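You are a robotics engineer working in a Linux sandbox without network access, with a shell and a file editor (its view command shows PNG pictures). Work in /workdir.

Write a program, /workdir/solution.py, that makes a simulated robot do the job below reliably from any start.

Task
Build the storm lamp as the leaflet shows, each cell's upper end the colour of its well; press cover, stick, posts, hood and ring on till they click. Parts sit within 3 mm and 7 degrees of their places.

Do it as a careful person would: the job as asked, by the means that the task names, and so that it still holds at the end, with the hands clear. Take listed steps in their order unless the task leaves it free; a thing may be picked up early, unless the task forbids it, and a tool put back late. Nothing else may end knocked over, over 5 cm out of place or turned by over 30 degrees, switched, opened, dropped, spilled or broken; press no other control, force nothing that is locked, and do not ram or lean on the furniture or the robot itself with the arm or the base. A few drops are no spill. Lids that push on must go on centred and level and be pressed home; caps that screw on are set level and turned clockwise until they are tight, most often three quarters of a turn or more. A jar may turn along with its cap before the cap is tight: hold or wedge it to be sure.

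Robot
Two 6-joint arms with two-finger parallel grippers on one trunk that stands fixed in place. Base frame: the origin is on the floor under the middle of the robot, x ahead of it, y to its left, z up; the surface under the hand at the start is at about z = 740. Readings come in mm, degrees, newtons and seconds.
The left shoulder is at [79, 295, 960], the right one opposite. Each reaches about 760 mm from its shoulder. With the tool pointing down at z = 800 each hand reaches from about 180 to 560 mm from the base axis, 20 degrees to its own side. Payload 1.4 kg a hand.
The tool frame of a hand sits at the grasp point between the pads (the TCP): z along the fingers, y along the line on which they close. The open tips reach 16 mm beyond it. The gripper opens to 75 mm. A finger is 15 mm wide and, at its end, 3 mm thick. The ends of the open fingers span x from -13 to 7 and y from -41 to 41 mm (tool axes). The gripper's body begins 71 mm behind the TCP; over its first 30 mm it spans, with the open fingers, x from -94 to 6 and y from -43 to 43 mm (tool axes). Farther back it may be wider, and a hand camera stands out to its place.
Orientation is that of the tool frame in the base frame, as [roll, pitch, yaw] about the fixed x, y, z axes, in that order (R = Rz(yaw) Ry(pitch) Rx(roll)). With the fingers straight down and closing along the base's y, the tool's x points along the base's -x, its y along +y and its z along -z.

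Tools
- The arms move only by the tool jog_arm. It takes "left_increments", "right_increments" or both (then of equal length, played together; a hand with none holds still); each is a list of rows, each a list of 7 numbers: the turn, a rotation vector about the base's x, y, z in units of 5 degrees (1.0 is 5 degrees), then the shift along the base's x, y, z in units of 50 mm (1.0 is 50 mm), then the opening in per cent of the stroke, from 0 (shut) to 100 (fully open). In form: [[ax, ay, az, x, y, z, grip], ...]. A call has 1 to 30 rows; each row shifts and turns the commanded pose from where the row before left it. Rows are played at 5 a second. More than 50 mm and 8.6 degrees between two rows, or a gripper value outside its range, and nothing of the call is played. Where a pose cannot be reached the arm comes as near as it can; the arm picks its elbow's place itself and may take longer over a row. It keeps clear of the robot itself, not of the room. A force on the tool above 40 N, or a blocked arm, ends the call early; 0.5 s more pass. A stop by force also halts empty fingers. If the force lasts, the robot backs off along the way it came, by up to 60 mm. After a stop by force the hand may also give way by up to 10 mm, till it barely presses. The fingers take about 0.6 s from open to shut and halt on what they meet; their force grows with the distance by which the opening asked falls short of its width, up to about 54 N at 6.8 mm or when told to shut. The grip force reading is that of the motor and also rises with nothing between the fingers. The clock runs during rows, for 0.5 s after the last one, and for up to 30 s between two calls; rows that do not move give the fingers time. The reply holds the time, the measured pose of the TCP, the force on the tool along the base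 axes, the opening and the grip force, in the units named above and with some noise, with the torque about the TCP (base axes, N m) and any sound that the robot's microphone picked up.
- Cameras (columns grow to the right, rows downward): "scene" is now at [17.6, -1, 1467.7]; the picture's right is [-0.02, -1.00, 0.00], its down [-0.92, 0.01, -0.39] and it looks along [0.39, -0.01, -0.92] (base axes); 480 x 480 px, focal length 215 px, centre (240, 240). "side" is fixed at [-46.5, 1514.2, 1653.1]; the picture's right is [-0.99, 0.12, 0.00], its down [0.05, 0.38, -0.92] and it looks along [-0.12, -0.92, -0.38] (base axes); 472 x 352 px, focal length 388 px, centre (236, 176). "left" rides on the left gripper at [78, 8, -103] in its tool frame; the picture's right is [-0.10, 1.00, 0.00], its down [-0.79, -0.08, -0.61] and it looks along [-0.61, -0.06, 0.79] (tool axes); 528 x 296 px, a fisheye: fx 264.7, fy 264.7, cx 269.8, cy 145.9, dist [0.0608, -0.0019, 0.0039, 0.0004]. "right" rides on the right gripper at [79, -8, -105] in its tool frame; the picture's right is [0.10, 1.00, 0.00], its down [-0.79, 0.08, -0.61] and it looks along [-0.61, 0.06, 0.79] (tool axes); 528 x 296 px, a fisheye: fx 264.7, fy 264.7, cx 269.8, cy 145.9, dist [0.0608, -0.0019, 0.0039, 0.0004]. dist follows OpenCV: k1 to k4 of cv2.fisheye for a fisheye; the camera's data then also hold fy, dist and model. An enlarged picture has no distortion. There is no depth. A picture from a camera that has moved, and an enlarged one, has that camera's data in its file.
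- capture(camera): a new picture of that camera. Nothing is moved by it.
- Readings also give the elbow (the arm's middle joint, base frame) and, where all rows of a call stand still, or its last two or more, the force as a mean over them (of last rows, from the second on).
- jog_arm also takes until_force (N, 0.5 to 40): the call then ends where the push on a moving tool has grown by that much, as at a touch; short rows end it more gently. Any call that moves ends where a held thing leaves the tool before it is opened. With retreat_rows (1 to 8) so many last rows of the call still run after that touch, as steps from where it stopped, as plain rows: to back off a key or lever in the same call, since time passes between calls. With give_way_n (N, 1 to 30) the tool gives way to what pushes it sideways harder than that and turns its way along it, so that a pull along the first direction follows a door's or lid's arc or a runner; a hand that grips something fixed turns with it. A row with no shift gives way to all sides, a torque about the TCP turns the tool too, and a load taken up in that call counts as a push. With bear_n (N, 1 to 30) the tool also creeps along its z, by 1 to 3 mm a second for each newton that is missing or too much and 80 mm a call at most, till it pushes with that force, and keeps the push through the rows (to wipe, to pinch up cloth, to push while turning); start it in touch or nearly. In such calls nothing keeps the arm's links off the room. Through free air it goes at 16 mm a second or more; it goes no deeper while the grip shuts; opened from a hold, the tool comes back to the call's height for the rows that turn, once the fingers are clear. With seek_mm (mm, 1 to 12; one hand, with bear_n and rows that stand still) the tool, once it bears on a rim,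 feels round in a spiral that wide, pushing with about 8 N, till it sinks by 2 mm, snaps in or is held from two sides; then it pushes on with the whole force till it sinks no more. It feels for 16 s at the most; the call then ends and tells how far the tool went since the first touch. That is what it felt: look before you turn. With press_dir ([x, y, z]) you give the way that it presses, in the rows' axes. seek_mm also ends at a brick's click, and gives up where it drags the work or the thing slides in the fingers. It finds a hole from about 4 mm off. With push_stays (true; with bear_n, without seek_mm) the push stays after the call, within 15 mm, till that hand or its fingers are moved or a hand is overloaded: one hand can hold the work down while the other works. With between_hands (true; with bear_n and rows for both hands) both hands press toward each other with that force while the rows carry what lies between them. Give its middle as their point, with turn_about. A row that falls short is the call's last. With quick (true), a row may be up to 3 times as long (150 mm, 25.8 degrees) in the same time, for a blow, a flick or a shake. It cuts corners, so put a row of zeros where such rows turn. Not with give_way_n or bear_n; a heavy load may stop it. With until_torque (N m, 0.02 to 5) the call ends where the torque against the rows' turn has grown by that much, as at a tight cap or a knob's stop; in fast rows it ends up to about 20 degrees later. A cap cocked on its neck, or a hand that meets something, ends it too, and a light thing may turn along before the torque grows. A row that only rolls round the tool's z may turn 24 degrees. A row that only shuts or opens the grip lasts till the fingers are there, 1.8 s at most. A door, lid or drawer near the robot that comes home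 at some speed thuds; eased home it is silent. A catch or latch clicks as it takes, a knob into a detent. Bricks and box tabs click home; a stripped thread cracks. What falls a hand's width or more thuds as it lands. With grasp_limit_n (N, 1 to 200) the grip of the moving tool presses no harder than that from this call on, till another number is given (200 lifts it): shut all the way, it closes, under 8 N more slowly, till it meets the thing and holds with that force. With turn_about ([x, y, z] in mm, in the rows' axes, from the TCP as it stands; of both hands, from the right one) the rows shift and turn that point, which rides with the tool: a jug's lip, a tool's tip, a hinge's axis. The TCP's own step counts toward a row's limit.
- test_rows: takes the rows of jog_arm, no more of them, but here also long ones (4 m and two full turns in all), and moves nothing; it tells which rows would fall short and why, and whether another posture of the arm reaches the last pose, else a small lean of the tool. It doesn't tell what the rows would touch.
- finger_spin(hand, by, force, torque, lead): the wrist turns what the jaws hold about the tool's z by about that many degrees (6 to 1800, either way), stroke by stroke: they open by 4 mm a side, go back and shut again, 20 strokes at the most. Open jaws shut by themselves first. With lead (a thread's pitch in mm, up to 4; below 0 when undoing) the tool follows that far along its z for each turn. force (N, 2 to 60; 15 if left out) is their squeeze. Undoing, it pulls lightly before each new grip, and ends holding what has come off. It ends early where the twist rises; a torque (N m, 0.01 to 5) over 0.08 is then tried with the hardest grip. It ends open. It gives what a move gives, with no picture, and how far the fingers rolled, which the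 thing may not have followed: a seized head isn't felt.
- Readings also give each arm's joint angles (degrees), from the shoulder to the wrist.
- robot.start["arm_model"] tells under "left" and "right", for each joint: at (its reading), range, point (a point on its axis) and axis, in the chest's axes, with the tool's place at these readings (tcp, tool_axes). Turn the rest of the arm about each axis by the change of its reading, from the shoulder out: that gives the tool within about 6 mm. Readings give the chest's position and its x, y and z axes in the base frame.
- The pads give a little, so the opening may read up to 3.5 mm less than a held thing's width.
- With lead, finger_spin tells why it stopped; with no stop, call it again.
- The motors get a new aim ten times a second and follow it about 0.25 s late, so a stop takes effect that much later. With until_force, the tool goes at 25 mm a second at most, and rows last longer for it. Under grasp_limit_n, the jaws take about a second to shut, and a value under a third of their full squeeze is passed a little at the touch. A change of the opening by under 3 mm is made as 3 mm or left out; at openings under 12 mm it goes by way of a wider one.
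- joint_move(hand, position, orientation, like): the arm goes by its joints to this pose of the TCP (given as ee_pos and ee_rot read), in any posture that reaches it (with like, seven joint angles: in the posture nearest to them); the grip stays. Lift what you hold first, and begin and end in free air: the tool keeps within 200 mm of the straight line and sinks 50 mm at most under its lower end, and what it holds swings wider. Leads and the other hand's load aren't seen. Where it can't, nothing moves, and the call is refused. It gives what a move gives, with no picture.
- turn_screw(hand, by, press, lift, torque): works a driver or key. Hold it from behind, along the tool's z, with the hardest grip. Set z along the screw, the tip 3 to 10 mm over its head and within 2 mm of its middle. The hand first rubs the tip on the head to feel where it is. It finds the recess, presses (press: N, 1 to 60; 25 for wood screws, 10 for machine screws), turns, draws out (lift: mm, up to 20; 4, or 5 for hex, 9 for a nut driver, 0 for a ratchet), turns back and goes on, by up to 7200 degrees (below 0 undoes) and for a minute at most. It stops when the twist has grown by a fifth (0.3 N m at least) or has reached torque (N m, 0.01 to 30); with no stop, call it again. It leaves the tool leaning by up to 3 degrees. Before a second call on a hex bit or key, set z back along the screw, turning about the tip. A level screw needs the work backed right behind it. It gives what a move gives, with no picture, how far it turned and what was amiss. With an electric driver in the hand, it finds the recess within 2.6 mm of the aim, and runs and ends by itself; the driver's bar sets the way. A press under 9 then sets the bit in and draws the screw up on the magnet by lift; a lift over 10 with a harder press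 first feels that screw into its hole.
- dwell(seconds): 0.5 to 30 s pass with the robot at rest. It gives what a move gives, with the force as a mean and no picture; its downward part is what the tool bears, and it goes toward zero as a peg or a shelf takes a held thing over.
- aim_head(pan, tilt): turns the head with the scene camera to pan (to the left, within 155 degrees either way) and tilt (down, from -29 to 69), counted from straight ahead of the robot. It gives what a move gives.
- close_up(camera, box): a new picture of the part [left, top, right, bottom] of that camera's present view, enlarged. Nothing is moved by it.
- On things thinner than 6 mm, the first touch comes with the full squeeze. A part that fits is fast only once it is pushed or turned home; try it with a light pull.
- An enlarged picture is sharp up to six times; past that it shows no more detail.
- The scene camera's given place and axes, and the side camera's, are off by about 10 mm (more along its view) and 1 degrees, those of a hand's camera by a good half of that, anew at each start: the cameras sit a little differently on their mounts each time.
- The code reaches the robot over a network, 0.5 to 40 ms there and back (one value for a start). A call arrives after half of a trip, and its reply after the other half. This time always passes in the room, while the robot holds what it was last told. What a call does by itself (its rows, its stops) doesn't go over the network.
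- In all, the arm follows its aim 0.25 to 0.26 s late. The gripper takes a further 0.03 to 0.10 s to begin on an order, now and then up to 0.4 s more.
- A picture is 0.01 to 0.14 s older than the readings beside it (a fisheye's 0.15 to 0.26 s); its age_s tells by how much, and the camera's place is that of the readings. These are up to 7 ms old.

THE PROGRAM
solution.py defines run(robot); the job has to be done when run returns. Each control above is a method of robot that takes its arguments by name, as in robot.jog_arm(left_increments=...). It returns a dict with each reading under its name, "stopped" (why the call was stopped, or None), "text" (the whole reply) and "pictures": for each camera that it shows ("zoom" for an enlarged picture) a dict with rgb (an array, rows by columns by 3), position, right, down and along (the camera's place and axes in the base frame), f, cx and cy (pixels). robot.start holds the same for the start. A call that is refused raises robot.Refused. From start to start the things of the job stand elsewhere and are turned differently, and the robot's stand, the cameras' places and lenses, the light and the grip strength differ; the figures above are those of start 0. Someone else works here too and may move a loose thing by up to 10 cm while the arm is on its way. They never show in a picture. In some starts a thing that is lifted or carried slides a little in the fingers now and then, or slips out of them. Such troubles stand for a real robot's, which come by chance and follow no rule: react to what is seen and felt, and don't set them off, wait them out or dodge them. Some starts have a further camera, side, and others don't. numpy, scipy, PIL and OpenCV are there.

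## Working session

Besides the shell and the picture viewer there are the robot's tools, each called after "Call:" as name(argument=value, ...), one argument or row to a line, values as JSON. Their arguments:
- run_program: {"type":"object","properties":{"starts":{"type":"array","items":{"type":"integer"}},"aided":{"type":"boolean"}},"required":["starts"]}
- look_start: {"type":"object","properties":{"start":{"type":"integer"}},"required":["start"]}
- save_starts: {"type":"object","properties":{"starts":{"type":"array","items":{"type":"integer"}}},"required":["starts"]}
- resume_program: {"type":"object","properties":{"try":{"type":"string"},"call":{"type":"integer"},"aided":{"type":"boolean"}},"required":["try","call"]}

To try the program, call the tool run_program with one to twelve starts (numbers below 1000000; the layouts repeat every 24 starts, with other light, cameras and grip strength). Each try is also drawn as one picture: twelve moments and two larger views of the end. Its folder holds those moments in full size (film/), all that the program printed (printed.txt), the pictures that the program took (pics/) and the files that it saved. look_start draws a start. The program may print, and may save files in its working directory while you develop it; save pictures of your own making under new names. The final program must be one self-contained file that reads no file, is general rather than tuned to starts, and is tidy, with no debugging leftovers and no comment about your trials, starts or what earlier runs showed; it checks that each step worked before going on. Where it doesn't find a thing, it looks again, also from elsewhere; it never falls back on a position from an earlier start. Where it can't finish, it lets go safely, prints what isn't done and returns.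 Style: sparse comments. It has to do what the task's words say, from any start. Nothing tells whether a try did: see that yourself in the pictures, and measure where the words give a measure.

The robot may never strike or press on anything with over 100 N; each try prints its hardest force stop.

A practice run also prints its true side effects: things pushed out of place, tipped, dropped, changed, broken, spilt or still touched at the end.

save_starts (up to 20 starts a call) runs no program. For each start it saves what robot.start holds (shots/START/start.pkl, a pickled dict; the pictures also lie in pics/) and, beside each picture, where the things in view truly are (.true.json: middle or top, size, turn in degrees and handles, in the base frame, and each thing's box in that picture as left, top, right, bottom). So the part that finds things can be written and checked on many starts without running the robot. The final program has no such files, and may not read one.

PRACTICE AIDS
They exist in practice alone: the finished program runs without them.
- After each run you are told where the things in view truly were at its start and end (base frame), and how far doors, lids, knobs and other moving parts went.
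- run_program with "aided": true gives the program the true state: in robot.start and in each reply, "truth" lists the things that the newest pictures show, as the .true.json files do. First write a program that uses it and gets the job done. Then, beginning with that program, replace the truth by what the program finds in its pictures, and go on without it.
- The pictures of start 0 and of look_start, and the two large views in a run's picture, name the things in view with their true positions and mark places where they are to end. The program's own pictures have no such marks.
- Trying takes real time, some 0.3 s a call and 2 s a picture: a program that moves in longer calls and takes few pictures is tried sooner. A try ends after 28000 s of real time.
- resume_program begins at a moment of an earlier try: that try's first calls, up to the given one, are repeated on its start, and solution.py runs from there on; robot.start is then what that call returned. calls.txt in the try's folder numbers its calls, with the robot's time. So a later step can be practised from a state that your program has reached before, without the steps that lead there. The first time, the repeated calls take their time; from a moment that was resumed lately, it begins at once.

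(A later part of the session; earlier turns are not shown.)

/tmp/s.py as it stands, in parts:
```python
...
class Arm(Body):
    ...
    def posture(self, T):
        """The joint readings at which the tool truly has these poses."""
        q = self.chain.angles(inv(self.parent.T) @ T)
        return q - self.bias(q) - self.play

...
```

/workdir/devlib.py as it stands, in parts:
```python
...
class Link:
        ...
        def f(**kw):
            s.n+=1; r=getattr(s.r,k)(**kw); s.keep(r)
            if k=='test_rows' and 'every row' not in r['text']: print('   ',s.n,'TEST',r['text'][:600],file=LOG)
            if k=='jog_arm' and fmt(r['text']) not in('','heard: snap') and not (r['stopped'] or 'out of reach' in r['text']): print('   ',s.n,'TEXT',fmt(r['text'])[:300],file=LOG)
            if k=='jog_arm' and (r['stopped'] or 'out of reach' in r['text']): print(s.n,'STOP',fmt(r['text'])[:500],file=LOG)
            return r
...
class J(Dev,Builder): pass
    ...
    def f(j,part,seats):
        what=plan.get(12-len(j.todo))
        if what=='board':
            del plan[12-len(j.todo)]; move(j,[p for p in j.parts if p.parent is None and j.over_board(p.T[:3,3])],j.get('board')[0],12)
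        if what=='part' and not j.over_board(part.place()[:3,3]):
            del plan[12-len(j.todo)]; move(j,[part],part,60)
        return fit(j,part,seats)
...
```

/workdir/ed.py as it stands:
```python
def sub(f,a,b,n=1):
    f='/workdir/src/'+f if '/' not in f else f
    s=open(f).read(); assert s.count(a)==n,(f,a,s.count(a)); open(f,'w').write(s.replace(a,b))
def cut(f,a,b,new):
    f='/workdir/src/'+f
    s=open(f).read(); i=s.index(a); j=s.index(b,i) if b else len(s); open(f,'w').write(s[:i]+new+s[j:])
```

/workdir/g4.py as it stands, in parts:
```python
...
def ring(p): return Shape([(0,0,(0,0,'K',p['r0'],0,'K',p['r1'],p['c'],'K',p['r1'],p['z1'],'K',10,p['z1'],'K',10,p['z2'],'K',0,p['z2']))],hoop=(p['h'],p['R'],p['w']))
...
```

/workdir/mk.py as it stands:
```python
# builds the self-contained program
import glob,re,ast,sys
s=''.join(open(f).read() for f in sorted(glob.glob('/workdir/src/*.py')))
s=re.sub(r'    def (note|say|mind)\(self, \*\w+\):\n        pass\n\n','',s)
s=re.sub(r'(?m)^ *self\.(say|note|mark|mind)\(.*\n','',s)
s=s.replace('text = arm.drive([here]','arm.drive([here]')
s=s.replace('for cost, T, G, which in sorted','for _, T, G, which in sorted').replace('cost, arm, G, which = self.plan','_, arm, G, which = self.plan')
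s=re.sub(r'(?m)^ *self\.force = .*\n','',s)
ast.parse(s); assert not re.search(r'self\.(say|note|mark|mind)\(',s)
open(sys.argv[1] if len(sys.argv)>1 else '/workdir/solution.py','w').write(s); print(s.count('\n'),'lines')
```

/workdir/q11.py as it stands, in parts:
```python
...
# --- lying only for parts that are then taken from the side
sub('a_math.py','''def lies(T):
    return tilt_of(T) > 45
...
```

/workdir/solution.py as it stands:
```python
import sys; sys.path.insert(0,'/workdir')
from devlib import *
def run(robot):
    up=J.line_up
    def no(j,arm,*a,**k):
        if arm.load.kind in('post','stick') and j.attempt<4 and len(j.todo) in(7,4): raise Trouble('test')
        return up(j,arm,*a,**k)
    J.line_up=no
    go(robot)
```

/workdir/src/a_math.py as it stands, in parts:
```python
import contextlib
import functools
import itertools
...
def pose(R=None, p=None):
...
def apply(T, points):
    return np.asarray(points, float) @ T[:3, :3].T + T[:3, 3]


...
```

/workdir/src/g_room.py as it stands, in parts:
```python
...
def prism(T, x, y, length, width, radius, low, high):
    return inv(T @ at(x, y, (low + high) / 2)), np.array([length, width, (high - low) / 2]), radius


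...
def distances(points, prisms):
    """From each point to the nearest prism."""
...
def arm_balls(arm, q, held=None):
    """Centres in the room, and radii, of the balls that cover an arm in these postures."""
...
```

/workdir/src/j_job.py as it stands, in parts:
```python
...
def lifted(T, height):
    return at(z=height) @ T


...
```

Call:
run_program(
  starts=[2,19],
  aided=true,
)

```text
start 2: the program ran to its end; ended at 1555 s after 905 calls; force stops 0; side effects: none; picture: runs/042_start2/film.png
truly, at the start (base frame, mm): lamp base middle [290.0, 1.0, 757.0], turned 1.0 degrees; lamp cell middle [222.0, 307.0, 765.0], turned -135.0 degrees; lamp cell middle [317.0, 296.0, 765.0], turned 71.0 degrees; lamp cell middle [223.0, 123.0, 770.0], turned 92.0 degrees; lamp cell middle [288.0, 125.0, 770.0], turned 92.0 degrees; reflector middle [224.0, -344.0, 753.0], turned 79.0 degrees; clear globe middle [416.0, -261.0, 784.0], turned -140.0 degrees; cell cover middle [230.0, -157.0, 770.0], turned -114.0 degrees; light stick middle [421.0, 209.0, 781.0], turned -88.0 degrees; guard post middle [356.0, 207.0, 798.0], turned -88.0 degrees; guard post middle [358.0, 127.0, 798.0], turned -88.0 degrees; lamp hood middle [371.0, -145.0, 756.0], turned 11.0 degrees; carrying ring middle [396.0, 43.0, 748.0], turned -86.0 degrees; lamp parts board middle [322.0, 166.0, 749.0], turned -88.0 degrees; storm lamp leaflet middle [574.0, 2.0, 873.0], turned -90.0 degrees; cross divider middle [314.0, 485.0, 782.0], turned -90.0 degrees
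truly, at the end (base frame, mm): lamp base middle [290.0, 1.0, 757.0], turned 0.0 degrees; lamp cell middle [309.0, 21.0, 771.0], turned -60.0 degrees; lamp cell middle [272.0, -17.0, 771.0], turned -61.0 degrees; lamp cell middle [309.0, -16.0, 771.0], turned 121.0 degrees; lamp cell middle [272.0, 20.0, 771.0], turned 91.0 degrees; clear globe middle [290.0, 2.0, 851.0], turned -79.0 degrees; cell cover middle [290.0, 1.0, 796.0], turned 0.0 degrees; guard post middle [251.0, 1.0, 856.0], turned -60.0 degrees; guard post middle [330.0, 2.0, 856.0], turned 106.0 degrees; lamp hood middle [290.0, 1.0, 912.0], turned 1.0 degrees; carrying ring middle [290.0, 1.0, 949.0], turned 0.0 degrees; short mould wall middle [370.0, 485.0, 771.0], turned -90.0 degrees; skimming bowl leaflet middle [576.0, -435.0, 873.0], turned 90.0 degrees; cross divider middle [314.0, 485.0, 782.0], turned -90.0 degrees; short mould wall middle [428.0, 485.0, 771.0], turned -90.0 degrees; picnic box leaflet middle [576.0, 439.0, 873.0], turned 90.0 degrees
DONE 899
troubles: ['166 TROUBLE the right arm was stopped', '406 TROUBLE test', '413 TROUBLE test', '420 TROUBLE test', '430 TROUBLE test', '612 TROUBLE test']

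start 19: the program ran to its end; ended at 1737 s after 988 calls; force stops 0; side effects: none; picture: runs/042_start19/film.png
truly, at the start (base frame, mm): lamp base middle [450.0, -57.0, 757.0], turned 83.0 degrees; lamp cell middle [306.0, 147.0, 770.0], turned 90.0 degrees; lamp cell middle [297.0, 207.0, 765.0], turned -47.0 degrees; lamp cell middle [306.0, 67.0, 770.0], turned 90.0 degrees; lamp cell middle [371.0, 67.0, 770.0], turned 90.0 degrees; reflector middle [352.0, -336.0, 753.0], turned -96.0 degrees; clear globe middle [505.0, -350.0, 784.0], turned 117.0 degrees; cell cover middle [318.0, -221.0, 770.0], turned -138.0 degrees; light stick middle [506.0, 147.0, 781.0], turned -90.0 degrees; guard post middle [441.0, 147.0, 798.0], turned -90.0 degrees; guard post middle [441.0, 67.0, 798.0], turned -90.0 degrees; lamp hood middle [489.0, -206.0, 756.0], turned -45.0 degrees; carrying ring middle [487.0, 295.0, 748.0], turned -102.0 degrees; lamp parts board middle [406.0, 107.0, 749.0], turned -90.0 degrees; cross divider middle [310.0, 435.0, 782.0], turned -90.0 degrees; cross divider middle [362.0, 435.0, 782.0], turned -90.0 degrees
truly, at the end (base frame, mm): lamp base middle [447.0, -59.0, 757.0], turned 84.0 degrees; lamp cell middle [430.0, -39.0, 771.0], turned 35.0 degrees; lamp cell middle [462.0, -79.0, 771.0], turned -86.0 degrees; lamp cell middle [426.0, -76.0, 771.0], turned 52.0 degrees; lamp cell middle [466.0, -43.0, 771.0], turned 71.0 degrees; clear globe middle [446.0, -59.0, 851.0], turned 155.0 degrees; cell cover middle [446.0, -59.0, 796.0], turned 84.0 degrees; light stick middle [446.0, -59.0, 850.0], turned -94.0 degrees; guard post middle [442.0, -98.0, 856.0], turned -126.0 degrees; guard post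 middle [450.0, -20.0, 856.0], turned 159.0 degrees; lamp hood middle [446.0, -59.0, 912.0], turned -96.0 degrees; carrying ring middle [446.0, -59.0, 949.0], turned -96.0 degrees; cross divider middle [362.0, 435.0, 782.0], turned -90.0 degrees; cross divider middle [414.0, 435.0, 782.0], turned -90.0 degrees; cross divider middle [310.0, 435.0, 782.0], turned -90.0 degrees; short mould wall middle [470.0, 435.0, 771.0], turned -90.0 degrees
DONE 983
troubles: ['345 TROUBLE test', '355 TROUBLE test', '364 TROUBLE test', '374 TROUBLE test', '577 TROUBLE test', '587 TROUBLE test']
```

```bash
cd /workdir; grep -n -B6 -A4 "STOP" runs/042_start2/log.txt | cut -c1-260 | head -40; for s in 2 19; do grep -n "TROUBLE\|board score\|plan stick\|plan post" runs/042_start$s/log.txt | cut -c1-110; done
```

```text
99-155 ===== s1 t=101
100-155 plan black cell 1.09 right 19.99
101-    160 r red cell score 0.45 n 67 sur 4 [-4.3  0.3 -3.1 -0.2  0.3  0.2]
102-    160 r red cell score 0.44 n 66 sur 1 [ 0.4  1.2 -0.3 -0.   0.3  0.1]
103-    161 r black cell score 0.42 n 293 sur 3 [-0.4 -1.5  1.9 -0.7 -0.2 -0.1]
104-    165 r black cell score 0.44 n 289 sur 0 [ 0.4 -0.   0.8 -0.1 -0.2 -0. ]
105:166 STOP right hand out of reach, approached as far as the arm can: row 2 (row 2: the arm would meet the robot's body; 
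106-166 TROUBLE the right arm was stopped
107-167 plan black cell 1.80 right 9.77
108-    171 r base score 0.32 n 253 sur 2 [ 0.1 -2.7 -0.6 -0.7 -0.1 -0. ]
109-    171 r red cell score 0.47 n 69 sur 2 [-0.7  1.9 -1.5 -0.2 -0.   0.1]
106:166 TROUBLE the right arm was stopped
396:385 plan stick 2.06 left 0.13
404:406 TROUBLE test
407:413 TROUBLE test
410:420 TROUBLE test
413:430 TROUBLE test
415:    439 l board score 0.51 n 212 sur 2 [ 1.  -0.8  1.  -0.4  0.1  0.1]
417:444 plan stick 3.46 left 30.03
594:592 plan post 0.49 left 10.04
603:612 TROUBLE test
606:619 TROUBLE test
609:626 TROUBLE test
612:633 TROUBLE test
614:    642 l board score 0.57 n 160 sur 1 [ 1.5  0.2  0.2  0.  -0.   0.1]
617:647 TROUBLE the post is not where it should be
626:660 plan post 3.26 left 0.00
733:736 plan post 1.50 left 20.01
347:326 plan stick 3.43 left 30.00
356:345 TROUBLE test
359:355 TROUBLE test
362:364 TROUBLE test
365:374 TROUBLE test
367:    383 l board score 0.51 n 167 sur 1 [-0.9  0.2  0.5 -0.2  0.   0. ]
369:389 plan stick 4.53 left 30.20
543:552 plan post 1.88 right 20.08
551:577 TROUBLE test
554:587 TROUBLE test
557:597 TROUBLE test
560:607 TROUBLE test
562:    617 r board score 0.59 n 247 sur 1 [-1.1  1.   0.6  0.2 -0.   0.2]
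565:623 TROUBLE the post is not where it should be
574:638 plan post 5.78 left 0.00
672:726 plan post 5.32 left 30.00
```

```bash
cd /workdir && cat > /tmp/g.py <<'E'
import sys; sys.path.insert(0,'/workdir')
from devlib import *
for run,n,dz in (('035_start58',192,-20),('035_start58',203,-20),('042_start2',165,-4)):
    import glob
    j=pickle.load(open(glob.glob('/workdir/runs/%s/ck_s1_*'%run)[0],'rb')); arm=j.arms[1]
    d=pickle.load(open('/workdir/runs/%s/fits/%04d.pkl'%(run,n),'rb')); T0=d['cam']@d['hands'][1][1]
    for h in (0,dz):
        q=arm.posture(lifted(T0,h)); T=arm.chain.shoulder@arm.chain.pose(q)
        g=apply(T,GUARD[:,:3]); body=[prism(arm.chain.shoulder,0,0,0,0,50,0,120),prism(at(),-50,0,200,400,0,798,854)]
        r=distances(g,body)-GUARD[:,3]; c,rad=arm_balls(arm,q); f=distances(c,j.furniture[1:3])-rad
        print(run,h,T[:3,3].round(),q.round(),'guard %.1f'%r.min(),GUARD[r.argmin()],'furn %.1f'%f.min(),f.argmin()-len(f),c[f.argmin()].round())
        print('   links',c[-12:].round().astype(int).tolist())
E
python /tmp/g.py; grep -h "robot's body" runs/042_start2/*.txt runs/035_start58/*.txt | cut -c1-600 | head -3
```

```text
035_start58 0 [227. 222. 819.] [ 68.  56. -29. -49.  24.  47.] guard 16.7 [-14  20  -9  39] furn 26.1 -28 [187. 229. 907.]
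   links [[99, -222, 1005], [117, -176, 1038], [135, -129, 1072], [154, -79, 1109], [177, -21, 1144], [194, 20, 1121], [211, 62, 1098], [227, 103, 1075], [246, 148, 1050], [264, 192, 1035], [280, 231, 1004], [261, 163, 997]]
035_start58 -20 [227. 222. 799.] [ 68.  57. -27. -52.  24.  47.] guard 16.6 [-14  20  -9  39] furn 23.7 -28 [187. 229. 887.]
   links [[99, -221, 1003], [117, -174, 1035], [136, -127, 1068], [155, -76, 1103], [179, -15, 1134], [195, 25, 1109], [212, 65, 1083], [228, 104, 1058], [246, 148, 1030], [264, 193, 1015], [280, 231, 984], [261, 163, 977]]
035_start58 0 [222. 222. 816.] [ 69.  56. -29. -49.  23.  47.] guard 11.8 [-14  20  -9  39] furn 21.1 -28 [182. 230. 904.]
   links [[98, -222, 1004], [116, -175, 1038], [133, -129, 1072], [152, -78, 1108], [175, -19, 1143], [191, 22, 1120], [207, 63, 1096], [224, 104, 1073], [242, 150, 1048], [259, 194, 1033], [275, 232, 1001], [257, 164, 995]]
035_start58 -20 [222. 222. 796.] [ 69.  58. -27. -52.  23.  47.] guard 11.6 [-14  20  -9  39] furn 19.2 -28 [182. 230. 884.]
   links [[98, -220, 1003], [116, -173, 1035], [134, -126, 1067], [154, -75, 1102], [177, -14, 1133], [193, 26, 1107], [208, 66, 1082], [224, 106, 1056], [242, 150, 1028], [259, 194, 1013], [275, 232, 981], [257, 164, 975]]
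042_start2 0 [224. 117. 815.] [ 66.  44.  -9. -41.  20.  66.] guard 14.5 [-14  20  -9  39] furn 13.2 -28 [174. 135. 903.]
   links [[94, -232, 1018], [111, -194, 1062], [127, -157, 1106], [145, -116, 1153], [172, -55, 1180], [189, -17, 1152], [206, 20, 1123], [223, 58, 1095], [241, 99, 1064], [259, 139, 1039], [273, 169, 999], [251, 103, 1008]]
042_start2 -4 [224. 117. 811.] [ 66.  44.  -9. -42.  20.  66.] guard 14.5 [-14  20  -9  39] furn 12.0 -28 [174. 135. 899.]
   links [[95, -232, 1018], [111, -194, 1061], [127, -156, 1105], [145, -115, 1152], [172, -53, 1178], [189, -16, 1149], [206, 21, 1121], [223, 58, 1092], [241, 99, 1060], [259, 139, 1035], [273, 169, 995], [251, 103, 1004]]
166 STOP right hand out of reach, approached as far as the arm can: row 2 (row 2: the arm would meet the robot's body; 
194 STOP right hand out of reach, approached as far as the arm can: row 5 (row 5: the arm would meet the robot's body; 
206 STOP right hand out of reach, approached as far as the arm can: row 5 (row 5: the arm would meet the robot's body; 
```

```bash
cd /workdir && python mk.py && python lint.py solution.py && grep -n "#" solution.py | grep -v "^.*# -----" | cut -c1-140; grep -n "print(\|open(\|say\|\.mark(\|note\|mind\|truth" solution.py; sed -n '/    def sense/,/    def look(/p' solution.py; sed -n '/    def press/,/    def call_helper/p' solution.py; tail -42 solution.py
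```

```text
2301 lines
unused def run 2293
unused const _
long []
blank runs [] trailing []
230:# The board's holes: x, y, radius and the height of the floor.
319:# Parts on their side: the tilt, the height of the middle, the width at the grip and its place along the part.
325:# Rough bulk for keeping clear: x, y, half length, half width, radius, from z, to z.
341:# Width at the grip, height of the fingertips on the part, squeeze (N).
346:# What takes each part and the height of its seat on that. Then heights over the seat: where
347:# the part enters, where it comes to rest unpressed, and from where it comes straight down.
542:    # Blur and glare widen or narrow a contour, so its width says little about depth.
920:# Balls that cover a finger (z, thickness, the x of each), the gripper and the links (link, x, z, radius).
928:# Balls round a hand that the robot itself keeps off its body.
542:    # Blur and glare widen or narrow a contour, so its width says little about depth.
2298:        print("The lamp is built.")
2300:        print("Not done: %s. Not fitted: %s." % (trouble, ", ".join(part.kind for part, _ in job.todo) or "all parts"))
    def sense(self, pic, body, least=0.15):
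        """Fit one body in a picture and correct the filter. Returns the score, or None if it is out of view."""
        camera, is_hand = pic.arm.camera, body in self.arms
        shape = hand_shape(round(body.width), False) if is_hand else body.shape
        T, others = body.place(camera), self.scenery(camera, body)
        sight = self.match(pic, shape, T, body.doubt(camera) + variance([0.6, 0.6, 0.6, 0.4, 0.4, 0.4]), others)
        if sight is None:
            return None
        if sight.score < 0.22 and not is_hand:
            wider = self.match(pic, shape, T, body.doubt(camera) + variance([2.5, 2.5, 2.5, 2, 2, 2]), others)
            sight = wider if wider.score > 1.25 * sight.score else sight
        believed = sight.score < least or self.take_in(pic, body, sight)
        return sight.score * believed

    def take_in(self, pic, body, sight):
        """Correct the filter by a fit. In an unexpected place only a clear fit is believed: the part has moved."""
        camera, line = pic.arm.camera, inv(sight.T)[:3, 3]
        error = variance([0.15, 0.15, 0.15, 0.2, 0.2, 0.2]) * (9 if body in self.arms else 1)
        error[:3, :3] += np.outer(line, line) * 0.007 ** 2
        info = np.linalg.solve(np.eye(6) + sight.info @ error, sight.info)
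        if body.surprise(camera, sight.T, info) > 20 and body not in self.arms:
            if sight.score * min(1, sight.count / 45) < 0.22:
                return False
            level = body.level()
            moved = np.abs(gap(body.place(camera) @ level, sight.T @ level))
            body.loosen(moved * (1 if body.parent else [1, 1, 0, 0, 0, 1]), level)
        body.observe(camera, sight.T, info / max(1, body.surprise(camera, sight.T, info) / 20))
        return True

    def look(self, arm, point, radius, *bodies, least=0.15):
    def press(self, arm, part, G, point, most):
        """Press down, harder and harder, till it snaps or the tool at G on the part has sunk past the seat."""
        snaps = arm.snaps
        for force in range(6, most + 1, 6):
            height = gap(self.seat(part), arm.place() @ inv(G))[2]
            if arm.snaps > snaps or height < -5:
                break
            here = arm.posture(self.seat(part) @ at(z=height - 1) @ G)
            arm.drive([here] * 3, push=(-force * UP, point))
        arm.relax()

    def call_helper(self, arm, part, later):
        return [(part, [at(x, y, SEATS[part.kind][1], yaw) for x, y, yaw in seats]) for part, seats in steps]

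    def prepare(self):
        self.persist(self.survey, "the parts are not all found")
        self.chart()
        self.todo, height = self.steps(), SEATS["cover"][1]
        for part in self.get("hood") + self.get("ring"):
            height += SEATS[part.kind][1]
            self.persist(lambda: self.make_way(part, height), "the %s stands in the way" % part.kind)

    def build(self):
        while self.todo:
            part, seats = self.todo[0]
            self.persist(lambda: self.fit(part, seats), "the %s is not home" % part.kind)
            if part.kind == "cover":
                part.attach(None)
                self.root.attach(part)
                self.root = part
            self.todo.pop(0)

    def withdraw(self):
        """Set down whatever is held, and take both hands away."""
        for arm in self.arms:
            for let_go in (self.put_back, self.put_back, self.lower, self.lower):
                with contextlib.suppress(Trouble, self.robot.Refused):
                    if arm.place()[2, 3] < TABLE + 260:
                        self.back_off(arm, 30)
                    if arm.load is not None:
                        let_go(arm)
                    self.park(arm)
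                    break


def run(robot):
    job = Builder(robot)
    try:
        job.prepare()
        job.build()
        print("The lamp is built.")
    except Trouble as trouble:
        print("Not done: %s. Not fitted: %s." % (trouble, ", ".join(part.kind for part, _ in job.todo) or "all parts"))
    job.withdraw()
```

```bash
cd /workdir && python - <<'E'
from ed import *
sub('a_math.py','''import contextlib
''','''"""Builds the storm lamp: cells, cover, stick, reflector, globe, posts, hood, ring.

The hand cameras fit the parts' outlines, and one Kalman filter holds the parts' poses together
with the errors of arms and cameras. Each part is lined up with its seat by sight, pressed till
it clicks and looked at again before the next one. Lengths are in mm, angles in degrees.
"""
import contextlib
''')
E
python mk.py && python lint.py solution.py && cp solution.py final_a.py && head -16 solution.py
```

```text
2307 lines
unused def run 2299
unused const _
long []
blank runs [] trailing []
"""Builds the storm lamp: cells, cover, stick, reflector, globe, posts, hood, ring.

The hand cameras fit the parts' outlines, and one Kalman filter holds the parts' poses together
with the errors of arms and cameras. Each part is lined up with its seat by sight, pressed till
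it clicks and looked at again before the next one. Lengths are in mm, angles in degrees.
"""
import contextlib
import functools
import itertools

import cv2
import numpy as np
from scipy.spatial import ConvexHull
from scipy.spatial.transform import Rotation

TABLE = 740.0
```

Call:
run_program(
  starts=[62,63,64,65,66,67,68,69,70,71,72,73],
)

```text
start 62: the program ran to its end; ended at 1242 s after 784 calls; force stops 0; side effects: none; picture: runs/043_start62/film.png
truly, at the start (base frame, mm): lamp base middle [489.0, -60.0, 757.0], turned -90.0 degrees; lamp cell middle [328.0, -82.0, 765.0], turned -88.0 degrees; lamp cell middle [407.0, -17.0, 765.0], turned -154.0 degrees; lamp cell middle [343.0, 76.0, 770.0], turned 97.0 degrees; lamp cell middle [407.0, 85.0, 770.0], turned 97.0 degrees; reflector middle [451.0, -371.0, 753.0], turned -169.0 degrees; clear globe middle [575.0, -334.0, 784.0], turned -87.0 degrees; cell cover middle [386.0, -227.0, 770.0], turned -123.0 degrees; light stick middle [531.0, 181.0, 781.0], turned -83.0 degrees; guard post middle [466.0, 173.0, 798.0], turned -83.0 degrees; guard post middle [477.0, 94.0, 798.0], turned -83.0 degrees; lamp hood middle [540.0, -195.0, 756.0], turned -40.0 degrees; carrying ring middle [582.0, -48.0, 748.0], turned 88.0 degrees; lamp parts board middle [437.0, 129.0, 749.0], turned -83.0 degrees; cross divider middle [360.0, 435.0, 782.0], turned -90.0 degrees; cross divider middle [412.0, 435.0, 782.0], turned -90.0 degrees
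truly, at the end (base frame, mm): lamp base middle [487.0, -60.0, 757.0], turned -89.0 degrees; lamp cell middle [507.0, -77.0, 771.0], turned -72.0 degrees; lamp cell middle [469.0, -41.0, 771.0], turned -168.0 degrees; lamp cell middle [507.0, -40.0, 771.0], turned 66.0 degrees; lamp cell middle [470.0, -79.0, 771.0], turned 68.0 degrees; clear globe middle [487.0, -60.0, 851.0], turned -57.0 degrees; cell cover middle [488.0, -60.0, 796.0], turned -89.0 degrees; light stick middle [488.0, -60.0, 850.0], turned -89.0 degrees; guard post middle [488.0, -20.0, 856.0], turned -150.0 degrees; guard post middle [489.0, -99.0, 856.0], turned -29.0 degrees; lamp hood middle [488.0, -60.0, 912.0], turned -89.0 degrees; carrying ring middle [488.0, -60.0, 949.0], turned -89.0 degrees; cross divider middle [360.0, 435.0, 782.0], turned -90.0 degrees; cross divider middle [412.0, 435.0, 782.0], turned -90.0 degrees; cross divider middle [464.0, 435.0, 782.0], turned -90.0 degrees; short mould wall middle [520.0, 435.0, 771.0], turned -90.0 degrees
The lamp is built.

start 63: the program ran to its end; ended at 1162 s after 739 calls; force stops 0; side effects: none; picture: runs/043_start63/film.png
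truly, at the start (base frame, mm): lamp base middle [367.0, -66.0, 757.0], turned -84.0 degrees; lamp cell middle [293.0, 208.0, 765.0], turned 39.0 degrees; lamp cell middle [240.0, -62.0, 765.0], turned -141.0 degrees; lamp cell middle [238.0, 57.0, 770.0], turned 90.0 degrees; lamp cell middle [303.0, 58.0, 770.0], turned 90.0 degrees; reflector middle [475.0, -265.0, 753.0], turned -107.0 degrees; clear globe middle [372.0, -359.0, 784.0], turned -45.0 degrees; cell cover middle [260.0, -396.0, 770.0], turned -166.0 degrees; light stick middle [438.0, 138.0, 781.0], turned -90.0 degrees; guard post middle [373.0, 138.0, 798.0], turned -90.0 degrees; guard post middle [373.0, 58.0, 798.0], turned -90.0 degrees; lamp hood middle [344.0, -206.0, 756.0], turned 57.0 degrees; carrying ring middle [469.0, -100.0, 748.0], turned -114.0 degrees; lamp parts board middle [338.0, 98.0, 749.0], turned -90.0 degrees; storm lamp leaflet middle [624.0, -48.0, 873.0], turned -90.0 degrees; skimming bowl leaflet middle [626.0, -485.0, 873.0], turned 90.0 degrees
truly, at the end (base frame, mm): lamp base middle [366.0, -66.0, 757.0], turned -84.0 degrees; lamp cell middle [387.0, -83.0, 771.0], turned -75.0 degrees; lamp cell middle [346.0, -49.0, 771.0], turned 164.0 degrees; lamp cell middle [384.0, -46.0, 771.0], turned 67.0 degrees; lamp cell middle [350.0, -86.0, 771.0], turned 69.0 degrees; reflector middle [366.0, -67.0, 819.0], turned -71.0 degrees; clear globe middle [367.0, -67.0, 851.0], turned 5.0 degrees; cell cover middle [367.0, -66.0, 796.0], turned -84.0 degrees; light stick middle [367.0, -66.0, 850.0], turned -83.0 degrees; guard post middle [363.0, -27.0, 856.0], turned -143.0 degrees; guard post middle [371.0, -105.0, 856.0], turned -39.0 degrees; lamp hood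 middle [367.0, -66.0, 912.0], turned 96.0 degrees; carrying ring middle [367.0, -66.0, 949.0], turned -84.0 degrees; cross divider middle [364.0, 435.0, 782.0], turned -90.0 degrees; short mould wall middle [420.0, 435.0, 771.0], turned -90.0 degrees; cross divider middle [312.0, 435.0, 782.0], turned -90.0 degrees
The lamp is built.

start 64: the program ran to its end; ended at 1598 s after 1005 calls; force stops 0; side effects: none; picture: runs/043_start64/film.png
truly, at the start (base frame, mm): lamp base middle [383.0, -112.0, 757.0], turned -87.0 degrees; lamp cell middle [401.0, 169.0, 765.0], turned 6.0 degrees; lamp cell middle [456.0, 159.0, 765.0], turned -80.0 degrees; lamp cell middle [265.0, 20.0, 770.0], turned 90.0 degrees; lamp cell middle [330.0, 20.0, 770.0], turned 90.0 degrees; reflector middle [336.0, -471.0, 753.0], turned 26.0 degrees; clear globe middle [455.0, -431.0, 784.0], turned 81.0 degrees; cell cover middle [266.0, -261.0, 770.0], turned -120.0 degrees; light stick middle [465.0, 100.0, 781.0], turned -90.0 degrees; guard post middle [400.0, 100.0, 798.0], turned -90.0 degrees; guard post middle [400.0, 20.0, 798.0], turned -90.0 degrees; lamp hood middle [436.0, -264.0, 756.0], turned -46.0 degrees; carrying ring middle [286.0, -53.0, 748.0], turned -131.0 degrees; lamp parts board middle [365.0, 60.0, 749.0], turned -90.0 degrees; storm lamp leaflet middle [624.0, -98.0, 873.0], turned -90.0 degrees; skimming bowl leaflet middle [626.0, -535.0, 873.0], turned 90.0 degrees
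truly, at the end (base frame, mm): lamp base middle [382.0, -112.0, 757.0], turned -87.0 degrees; lamp cell middle [362.0, -94.0, 771.0], turned -19.0 degrees; lamp cell middle [402.0, -129.0, 771.0], turned -119.0 degrees; lamp cell middle [365.0, -132.0, 771.0], turned 65.0 degrees; lamp cell middle [400.0, -93.0, 771.0], turned 111.0 degrees; reflector middle [382.0, -113.0, 819.0], turned 30.0 degrees; clear globe middle [383.0, -112.0, 851.0], turned 114.0 degrees; cell cover middle [382.0, -112.0, 796.0], turned -87.0 degrees; light stick middle [382.0, -112.0, 850.0], turned -42.0 degrees; guard post middle [380.0, -73.0, 856.0], turned -46.0 degrees; guard post middle [384.0, -152.0, 856.0], turned -43.0 degrees; lamp hood middle [382.0, -112.0, 912.0], turned -87.0 degrees; carrying ring middle [382.0, -112.0, 949.0], turned -87.0 degrees; cross divider middle [364.0, 385.0, 782.0], turned -90.0 degrees; short mould wall middle [420.0, 385.0, 771.0], turned -90.0 degrees; cross divider middle [312.0, 385.0, 782.0], turned -90.0 degrees
The lamp is built.

start 65: the program ran to its end; ended at 1214 s after 763 calls; force stops 0; side effects: none; picture: runs/043_start65/film.png
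truly, at the start (base frame, mm): lamp base middle [543.0, -43.0, 757.0], turned -12.0 degrees; lamp cell middle [491.0, 305.0, 765.0], turned -101.0 degrees; lamp cell middle [383.0, 255.0, 765.0], turned -146.0 degrees; lamp cell middle [365.0, 70.0, 770.0], turned 90.0 degrees; lamp cell middle [430.0, 70.0, 770.0], turned 90.0 degrees; reflector middle [508.0, -332.0, 753.0], turned 62.0 degrees; clear globe middle [412.0, -389.0, 784.0], turned 172.0 degrees; cell cover middle [374.0, -139.0, 770.0], turned -136.0 degrees; light stick middle [565.0, 150.0, 781.0], turned -90.0 degrees; guard post middle [500.0, 150.0, 798.0], turned -90.0 degrees; guard post middle [500.0, 70.0, 798.0], turned -90.0 degrees; lamp hood middle [535.0, -197.0, 756.0], turned -44.0 degrees; carrying ring middle [562.0, 210.0, 748.0], turned -82.0 degrees; cross divider middle [360.0, 435.0, 782.0], turned -90.0 degrees; cross divider middle [412.0, 435.0, 782.0], turned -90.0 degrees; cross divider middle [464.0, 435.0, 782.0], turned -90.0 degrees
truly, at the end (base frame, mm): lamp base middle [532.0, -38.0, 757.0], turned -4.0 degrees; lamp cell middle [552.0, -20.0, 771.0], turned 168.0 degrees; lamp cell middle [513.0, -55.0, 771.0], turned 167.0 degrees; lamp cell middle [549.0, -57.0, 771.0], turned 72.0 degrees; lamp cell middle [514.0, -18.0, 771.0], turned 101.0 degrees; reflector middle [532.0, -37.0, 819.0], turned 88.0 degrees; clear globe middle [531.0, -38.0, 851.0], turned -145.0 degrees; cell cover middle [532.0, -37.0, 796.0], turned -3.0 degrees; light stick middle [532.0, -37.0, 850.0], turned -110.0 degrees; guard post middle [492.0, -35.0, 856.0], turned -78.0 degrees; guard post middle [571.0, -40.0, 856.0], turned -138.0 degrees; lamp hood middle [532.0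, -37.0, 912.0], turned -4.0 degrees; carrying ring middle [532.0, -37.0, 949.0], turned -3.0 degrees; cross divider middle [360.0, 435.0, 782.0], turned -90.0 degrees; cross divider middle [412.0, 435.0, 782.0], turned -90.0 degrees; cross divider middle [464.0, 435.0, 782.0], turned -90.0 degrees
The lamp is built.

start 66: the program ran to its end; ended at 1145 s after 695 calls; force stops 0; side effects: none; picture: runs/043_start66/film.png
truly, at the start (base frame, mm): lamp base middle [292.0, 16.0, 757.0], turned -12.0 degrees; lamp cell middle [312.0, 306.0, 765.0], turned 53.0 degrees; lamp cell middle [436.0, 275.0, 765.0], turned 37.0 degrees; lamp cell middle [215.0, 120.0, 770.0], turned 90.0 degrees; lamp cell middle [280.0, 120.0, 770.0], turned 90.0 degrees; reflector middle [282.0, -284.0, 753.0], turned 45.0 degrees; clear globe middle [424.0, -331.0, 784.0], turned 41.0 degrees; cell cover middle [237.0, -163.0, 770.0], turned -125.0 degrees; light stick middle [415.0, 200.0, 781.0], turned -90.0 degrees; guard post middle [350.0, 200.0, 798.0], turned -90.0 degrees; guard post middle [350.0, 120.0, 798.0], turned -90.0 degrees; lamp hood middle [368.0, -181.0, 756.0], turned -179.0 degrees; carrying ring middle [409.0, -11.0, 748.0], turned 122.0 degrees; lamp parts board middle [315.0, 160.0, 749.0], turned -90.0 degrees; storm lamp leaflet middle [574.0, 2.0, 873.0], turned -90.0 degrees; cross divider middle [314.0, 485.0, 782.0], turned -90.0 degrees
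truly, at the end (base frame, mm): lamp base middle [292.0, 16.0, 757.0], turned -11.0 degrees; lamp cell middle [313.0, 31.0, 771.0], turned 117.0 degrees; lamp cell middle [270.0, 2.0, 771.0], turned -109.0 degrees; lamp cell middle [278.0, 38.0, 771.0], turned 95.0 degrees; clear globe middle [292.0, 17.0, 851.0], turned 91.0 degrees; cell cover middle [292.0, 16.0, 796.0], turned -11.0 degrees; light stick middle [292.0, 16.0, 850.0], turned -87.0 degrees; guard post middle [253.0, 24.0, 856.0], turned -86.0 degrees; guard post middle [331.0, 9.0, 856.0], turned -70.0 degrees; lamp hood middle [292.0, 16.0, 912.0], turned 169.0 degrees; carrying ring middle [292.0, 16.0, 949.0], turned -11.0 degrees; short mould wall middle [370.0, 485.0, 771.0], turned -90.0 degrees; short mould wall middle [428.0, 485.0, 771.0], turned -90.0 degrees; cross divider middle [314.0, 485.0, 782.0], turned -90.0 degrees; picnic box leaflet middle [576.0, 439.0, 873.0], turned 90.0 degrees; skimming bowl leaflet middle [576.0, -435.0, 873.0], turned 90.0 degrees
The lamp is built.

start 67: the program ran to its end; ended at 1279 s after 798 calls; force stops 0; side effects: sl ring is still touched; picture: runs/043_start67/film.png
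truly, at the start (base frame, mm): lamp base middle [450.0, -57.0, 757.0], turned 83.0 degrees; lamp cell middle [306.0, 147.0, 770.0], turned 90.0 degrees; lamp cell middle [297.0, 207.0, 765.0], turned -47.0 degrees; lamp cell middle [306.0, 67.0, 770.0], turned 90.0 degrees; lamp cell middle [371.0, 67.0, 770.0], turned 90.0 degrees; reflector middle [352.0, -336.0, 753.0], turned -96.0 degrees; clear globe middle [505.0, -350.0, 784.0], turned 117.0 degrees; cell cover middle [318.0, -222.0, 770.0], turned -138.0 degrees; light stick middle [506.0, 147.0, 781.0], turned -90.0 degrees; guard post middle [441.0, 147.0, 798.0], turned -90.0 degrees; guard post middle [441.0, 67.0, 798.0], turned -90.0 degrees; lamp hood middle [489.0, -206.0, 756.0], turned -45.0 degrees; carrying ring middle [488.0, 295.0, 748.0], turned -102.0 degrees; lamp parts board middle [406.0, 107.0, 749.0], turned -90.0 degrees; cross divider middle [310.0, 435.0, 782.0], turned -90.0 degrees; cross divider middle [362.0, 435.0, 782.0], turned -90.0 degrees
truly, at the end (base frame, mm): lamp base middle [375.0, -362.0, 838.0], turned -7.0 degrees; lamp cell middle [396.0, -344.0, 851.0], turned -39.0 degrees; lamp cell middle [355.0, -377.0, 852.0], turned -130.0 degrees; lamp cell middle [359.0, -340.0, 851.0], turned -23.0 degrees; lamp cell middle [391.0, -381.0, 852.0], turned -24.0 degrees; clear globe middle [377.0, -357.0, 931.0], turned 64.0 degrees; cell cover middle [376.0, -360.0, 877.0], turned -7.0 degrees; light stick middle [376.0, -358.0, 930.0], turned 113.0 degrees; guard post middle [337.0, -353.0, 937.0], turned -142.0 degrees; guard post middle [416.0, -362.0, 937.0], turned -142.0 degrees; lamp hood middle [377.0, -356.0, 993.0], turned 173.0 degrees; carrying ring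 middle [377.0, -355.0, 1030.0], turned 174.0 degrees; cross divider middle [362.0, 435.0, 782.0], turned -90.0 degrees; cross divider middle [414.0, 435.0, 782.0], turned -90.0 degrees; cross divider middle [310.0, 435.0, 782.0], turned -90.0 degrees; short mould wall middle [470.0, 435.0, 771.0], turned -90.0 degrees
The lamp is built.

start 68: the program ran to its end; ended at 1162 s after 731 calls; force stops 0; side effects: none; picture: runs/043_start68/film.png
truly, at the start (base frame, mm): lamp base middle [414.0, -39.0, 757.0], turned -70.0 degrees; lamp cell middle [284.0, 2.0, 765.0], turned -119.0 degrees; lamp cell middle [496.0, 205.0, 765.0], turned -44.0 degrees; lamp cell middle [265.0, 70.0, 770.0], turned 90.0 degrees; lamp cell middle [330.0, 70.0, 770.0], turned 90.0 degrees; reflector middle [374.0, -324.0, 753.0], turned 87.0 degrees; clear globe middle [476.0, -385.0, 784.0], turned -76.0 degrees; cell cover middle [296.0, -201.0, 770.0], turned -150.0 degrees; light stick middle [465.0, 150.0, 781.0], turned -90.0 degrees; guard post middle [400.0, 150.0, 798.0], turned -90.0 degrees; guard post middle [400.0, 70.0, 798.0], turned -90.0 degrees; lamp hood middle [446.0, -193.0, 756.0], turned -67.0 degrees; carrying ring middle [375.0, 243.0, 748.0], turned 132.0 degrees; lamp parts board middle [365.0, 110.0, 749.0], turned -90.0 degrees; cross divider middle [364.0, 435.0, 782.0], turned -90.0 degrees; cross divider middle [312.0, 435.0, 782.0], turned -90.0 degrees
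truly, at the end (base frame, mm): lamp base middle [412.0, -39.0, 757.0], turned -70.0 degrees; lamp cell middle [390.0, -28.0, 771.0], turned -158.0 degrees; lamp cell middle [437.0, -50.0, 771.0], turned -53.0 degrees; lamp cell middle [424.0, -16.0, 771.0], turned 66.0 degrees; lamp cell middle [402.0, -63.0, 771.0], turned 66.0 degrees; reflector middle [413.0, -39.0, 819.0], turned 122.0 degrees; clear globe middle [413.0, -40.0, 851.0], turned -42.0 degrees; cell cover middle [413.0, -39.0, 796.0], turned -70.0 degrees; light stick middle [413.0, -39.0, 850.0], turned -161.0 degrees; guard post middle [400.0, -2.0, 856.0], turned -145.0 degrees; guard post middle [427.0, -76.0, 856.0], turned -26.0 degrees; lamp hood middle [413.0, -39.0, 912.0], turned -70.0 degrees; carrying ring middle [413.0, -39.0, 949.0], turned -70.0 degrees; cross divider middle [364.0, 435.0, 782.0], turned -90.0 degrees; short mould wall middle [420.0, 435.0, 771.0], turned -90.0 degrees; cross divider middle [312.0, 435.0, 782.0], turned -90.0 degrees
The lamp is built.

start 69: the program ran to its end; ended at 1162 s after 718 calls; force stops 0; side effects: none; picture: runs/043_start69/film.png
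truly, at the start (base frame, mm): lamp base middle [320.0, -6.0, 757.0], turned 104.0 degrees; lamp cell middle [342.0, 336.0, 765.0], turned 107.0 degrees; lamp cell middle [257.0, 304.0, 765.0], turned 172.0 degrees; lamp cell middle [215.0, 120.0, 770.0], turned 90.0 degrees; lamp cell middle [280.0, 120.0, 770.0], turned 90.0 degrees; reflector middle [351.0, -352.0, 753.0], turned 164.0 degrees; clear globe middle [403.0, -270.0, 784.0], turned 175.0 degrees; cell cover middle [235.0, -151.0, 770.0], turned -121.0 degrees; light stick middle [415.0, 200.0, 781.0], turned -90.0 degrees; guard post middle [350.0, 200.0, 798.0], turned -90.0 degrees; guard post middle [350.0, 120.0, 798.0], turned -90.0 degrees; lamp hood middle [395.0, -149.0, 756.0], turned -38.0 degrees; carrying ring middle [375.0, 267.0, 748.0], turned -116.0 degrees; lamp parts board middle [315.0, 160.0, 749.0], turned -90.0 degrees; storm lamp leaflet middle [574.0, 2.0, 873.0], turned -90.0 degrees; cross divider middle [314.0, 485.0, 782.0], turned -90.0 degrees
truly, at the end (base frame, mm): lamp base middle [318.0, -7.0, 757.0], turned 105.0 degrees; lamp cell middle [340.0, -20.0, 771.0], turned 121.0 degrees; lamp cell middle [295.0, 6.0, 771.0], turned 19.0 degrees; lamp cell middle [330.0, 15.0, 771.0], turned 43.0 degrees; lamp cell middle [304.0, -30.0, 771.0], turned 89.0 degrees; reflector middle [317.0, -6.0, 819.0], turned -136.0 degrees; clear globe middle [316.0, -6.0, 851.0], turned -140.0 degrees; cell cover middle [317.0, -7.0, 796.0], turned 105.0 degrees; light stick middle [317.0, -7.0, 850.0], turned -15.0 degrees; guard post middle [328.0, -45.0, 856.0], turned -149.0 degrees; guard post middle [307.0, 31.0, 856.0], turned -135.0 degrees; lamp hood middle [317.0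, -7.0, 912.0], turned -75.0 degrees; carrying ring middle [317.0, -7.0, 949.0], turned -76.0 degrees; short mould wall middle [370.0, 485.0, 771.0], turned -90.0 degrees; skimming bowl leaflet middle [576.0, -435.0, 873.0], turned 90.0 degrees; cross divider middle [314.0, 485.0, 782.0], turned -90.0 degrees
The lamp is built.

start 70: the program ran to its end; ended at 1191 s after 735 calls; force stops 0; side effects: none; picture: runs/043_start70/film.png
truly, at the start (base frame, mm): lamp base middle [378.0, 7.0, 757.0], turned 110.0 degrees; lamp cell middle [215.0, 200.0, 770.0], turned 90.0 degrees; lamp cell middle [292.0, 289.0, 765.0], turned -76.0 degrees; lamp cell middle [215.0, 120.0, 770.0], turned 90.0 degrees; lamp cell middle [280.0, 120.0, 770.0], turned 90.0 degrees; reflector middle [308.0, -267.0, 753.0], turned -162.0 degrees; clear globe middle [263.0, -385.0, 784.0], turned -85.0 degrees; cell cover middle [224.0, -120.0, 770.0], turned -106.0 degrees; light stick middle [415.0, 200.0, 781.0], turned -90.0 degrees; guard post middle [350.0, 200.0, 798.0], turned -90.0 degrees; guard post middle [350.0, 120.0, 798.0], turned -90.0 degrees; lamp hood middle [388.0, -136.0, 756.0], turned -46.0 degrees; carrying ring middle [361.0, 313.0, 748.0], turned -83.0 degrees; lamp parts board middle [315.0, 160.0, 749.0], turned -90.0 degrees; storm lamp leaflet middle [574.0, 2.0, 873.0], turned -90.0 degrees; cross divider middle [262.0, 485.0, 782.0], turned -90.0 degrees
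truly, at the end (base frame, mm): 
The lamp is built.

start 71: the program ran to its end; ended at 1276 s after 784 calls; force stops 0; side effects: none; picture: runs/043_start71/film.png
truly, at the start (base frame, mm): lamp base middle [535.0, -54.0, 757.0], turned -18.0 degrees; lamp cell middle [345.0, -48.0, 765.0], turned 23.0 degrees; lamp cell middle [415.0, -55.0, 765.0], turned 78.0 degrees; lamp cell middle [375.0, 57.0, 770.0], turned 89.0 degrees; lamp cell middle [440.0, 56.0, 770.0], turned 89.0 degrees; reflector middle [517.0, -395.0, 753.0], turned -151.0 degrees; clear globe middle [429.0, -350.0, 784.0], turned -102.0 degrees; cell cover middle [368.0, -199.0, 770.0], turned -131.0 degrees; light stick middle [576.0, 133.0, 781.0], turned -91.0 degrees; guard post middle [511.0, 135.0, 798.0], turned -91.0 degrees; guard post middle [510.0, 55.0, 798.0], turned -91.0 degrees; lamp hood middle [532.0, -210.0, 756.0], turned -33.0 degrees; carrying ring middle [470.0, 243.0, 748.0], turned 28.0 degrees; lamp parts board middle [476.0, 95.0, 749.0], turned -91.0 degrees; cross divider middle [360.0, 435.0, 782.0], turned -90.0 degrees; cross divider middle [412.0, 435.0, 782.0], turned -90.0 degrees
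truly, at the end (base frame, mm): lamp base middle [526.0, -56.0, 757.0], turned -16.0 degrees; lamp cell middle [549.0, -43.0, 771.0], turned 7.0 degrees; lamp cell middle [503.0, -68.0, 771.0], turned 77.0 degrees; lamp cell middle [539.0, -79.0, 771.0], turned 60.0 degrees; lamp cell middle [514.0, -32.0, 771.0], turned 72.0 degrees; reflector middle [526.0, -55.0, 819.0], turned -62.0 degrees; clear globe middle [526.0, -56.0, 851.0], turned -75.0 degrees; cell cover middle [526.0, -56.0, 796.0], turned -16.0 degrees; light stick middle [526.0, -56.0, 850.0], turned -78.0 degrees; guard post middle [489.0, -44.0, 856.0], turned -91.0 degrees; guard post middle [564.0, -67.0, 856.0], turned -122.0 degrees; lamp hood middle [526.0, -56.0, 912.0], turned -17.0 degrees; carrying ring middle [526.0, -56.0, 949.0], turned -16.0 degrees; cross divider middle [360.0, 435.0, 782.0], turned -90.0 degrees; cross divider middle [412.0, 435.0, 782.0], turned -90.0 degrees; cross divider middle [464.0, 435.0, 782.0], turned -90.0 degrees
The lamp is built.

start 72: the program ran to its end; ended at 1256 s after 784 calls; force stops 0; side effects: none; picture: runs/043_start72/film.png
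truly, at the start (base frame, mm): lamp base middle [274.0, 5.0, 757.0], turned 101.0 degrees; lamp cell middle [433.0, -6.0, 765.0], turned -90.0 degrees; lamp cell middle [361.0, 38.0, 765.0], turned 112.0 degrees; lamp cell middle [215.0, 120.0, 770.0], turned 90.0 degrees; lamp cell middle [280.0, 120.0, 770.0], turned 90.0 degrees; reflector middle [319.0, -307.0, 753.0], turned 77.0 degrees; clear globe middle [406.0, -291.0, 784.0], turned -83.0 degrees; cell cover middle [221.0, -185.0, 770.0], turned -137.0 degrees; light stick middle [415.0, 200.0, 781.0], turned -90.0 degrees; guard post middle [350.0, 200.0, 798.0], turned -90.0 degrees; guard post middle [350.0, 120.0, 798.0], turned -90.0 degrees; lamp hood middle [391.0, -139.0, 756.0], turned -43.0 degrees; carrying ring middle [229.0, 291.0, 748.0], turned 51.0 degrees; lamp parts board middle [315.0, 160.0, 749.0], turned -90.0 degrees; storm lamp leaflet middle [574.0, 2.0, 873.0], turned -90.0 degrees; cross divider middle [314.0, 485.0, 782.0], turned -90.0 degrees
truly, at the end (base frame, mm): lamp base middle [273.0, 4.0, 757.0], turned 102.0 degrees; lamp cell middle [251.0, 18.0, 771.0], turned -147.0 degrees; lamp cell middle [287.0, 26.0, 771.0], turned 71.0 degrees; lamp cell middle [258.0, -18.0, 771.0], turned 86.0 degrees; reflector middle [272.0, 4.0, 819.0], turned 30.0 degrees; clear globe middle [273.0, 4.0, 851.0], turned -25.0 degrees; cell cover middle [273.0, 4.0, 796.0], turned 102.0 degrees; light stick middle [273.0, 4.0, 850.0], turned -93.0 degrees; guard post middle [281.0, -35.0, 856.0], turned -152.0 degrees; guard post middle [264.0, 43.0, 856.0], turned -64.0 degrees; lamp hood middle [273.0, 4.0, 912.0], turned -78.0 degrees; carrying ring middle [273.0, 4.0, 949.0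], turned -78.0 degrees; skimming bowl leaflet middle [576.0, -435.0, 873.0], turned 90.0 degrees; short mould wall middle [370.0, 485.0, 771.0], turned -90.0 degrees; cross divider middle [314.0, 485.0, 782.0], turned -90.0 degrees; short mould wall middle [428.0, 485.0, 771.0], turned -90.0 degrees
The lamp is built.

start 73: the program ran to its end; ended at 1325 s after 841 calls; force stops 0; side effects: none; picture: runs/043_start73/film.png
truly, at the start (base frame, mm): lamp base middle [302.0, -6.0, 757.0], turned -102.0 degrees; lamp cell middle [418.0, -82.0, 765.0], turned -8.0 degrees; lamp cell middle [270.0, 259.0, 765.0], turned -40.0 degrees; lamp cell middle [221.0, 99.0, 770.0], turned 90.0 degrees; lamp cell middle [286.0, 99.0, 770.0], turned 90.0 degrees; reflector middle [416.0, -373.0, 753.0], turned -30.0 degrees; clear globe middle [200.0, -358.0, 784.0], turned -33.0 degrees; cell cover middle [247.0, -174.0, 770.0], turned -150.0 degrees; light stick middle [421.0, 179.0, 781.0], turned -90.0 degrees; guard post middle [356.0, 179.0, 798.0], turned -90.0 degrees; guard post middle [356.0, 99.0, 798.0], turned -90.0 degrees; lamp hood middle [394.0, -224.0, 756.0], turned -9.0 degrees; carrying ring middle [375.0, 320.0, 748.0], turned -133.0 degrees; lamp parts board middle [321.0, 139.0, 749.0], turned -90.0 degrees; storm lamp leaflet middle [574.0, 2.0, 873.0], turned -90.0 degrees; cross divider middle [314.0, 485.0, 782.0], turned -90.0 degrees
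truly, at the end (base frame, mm): lamp base middle [300.0, -7.0, 757.0], turned -102.0 degrees; lamp cell middle [286.0, 15.0, 771.0], turned 85.0 degrees; lamp cell middle [315.0, -28.0, 771.0], turned -83.0 degrees; lamp cell middle [279.0, -20.0, 771.0], turned 107.0 degrees; lamp cell middle [322.0, 8.0, 771.0], turned 92.0 degrees; reflector middle [301.0, -7.0, 819.0], turned 47.0 degrees; clear globe middle [301.0, -8.0, 851.0], turned 122.0 degrees; cell cover middle [300.0, -7.0, 796.0], turned -103.0 degrees; light stick middle [300.0, -7.0, 850.0], turned -75.0 degrees; guard post middle [309.0, 32.0, 856.0], turned -178.0 degrees; guard post middle [292.0, -45.0, 856.0], turned -162.0 degrees; lamp hood middle [300.0, -7.0, 912.0], turned 77.0 degrees; carrying ring middle [300.0, -7.0, 949.0], turned -103.0 degrees; short mould wall middle [370.0, 485.0, 771.0], turned -90.0 degrees; skimming bowl leaflet middle [576.0, -435.0, 873.0], turned 90.0 degrees; cross divider middle [314.0, 485.0, 782.0], turned -90.0 degrees
The lamp is built.
```

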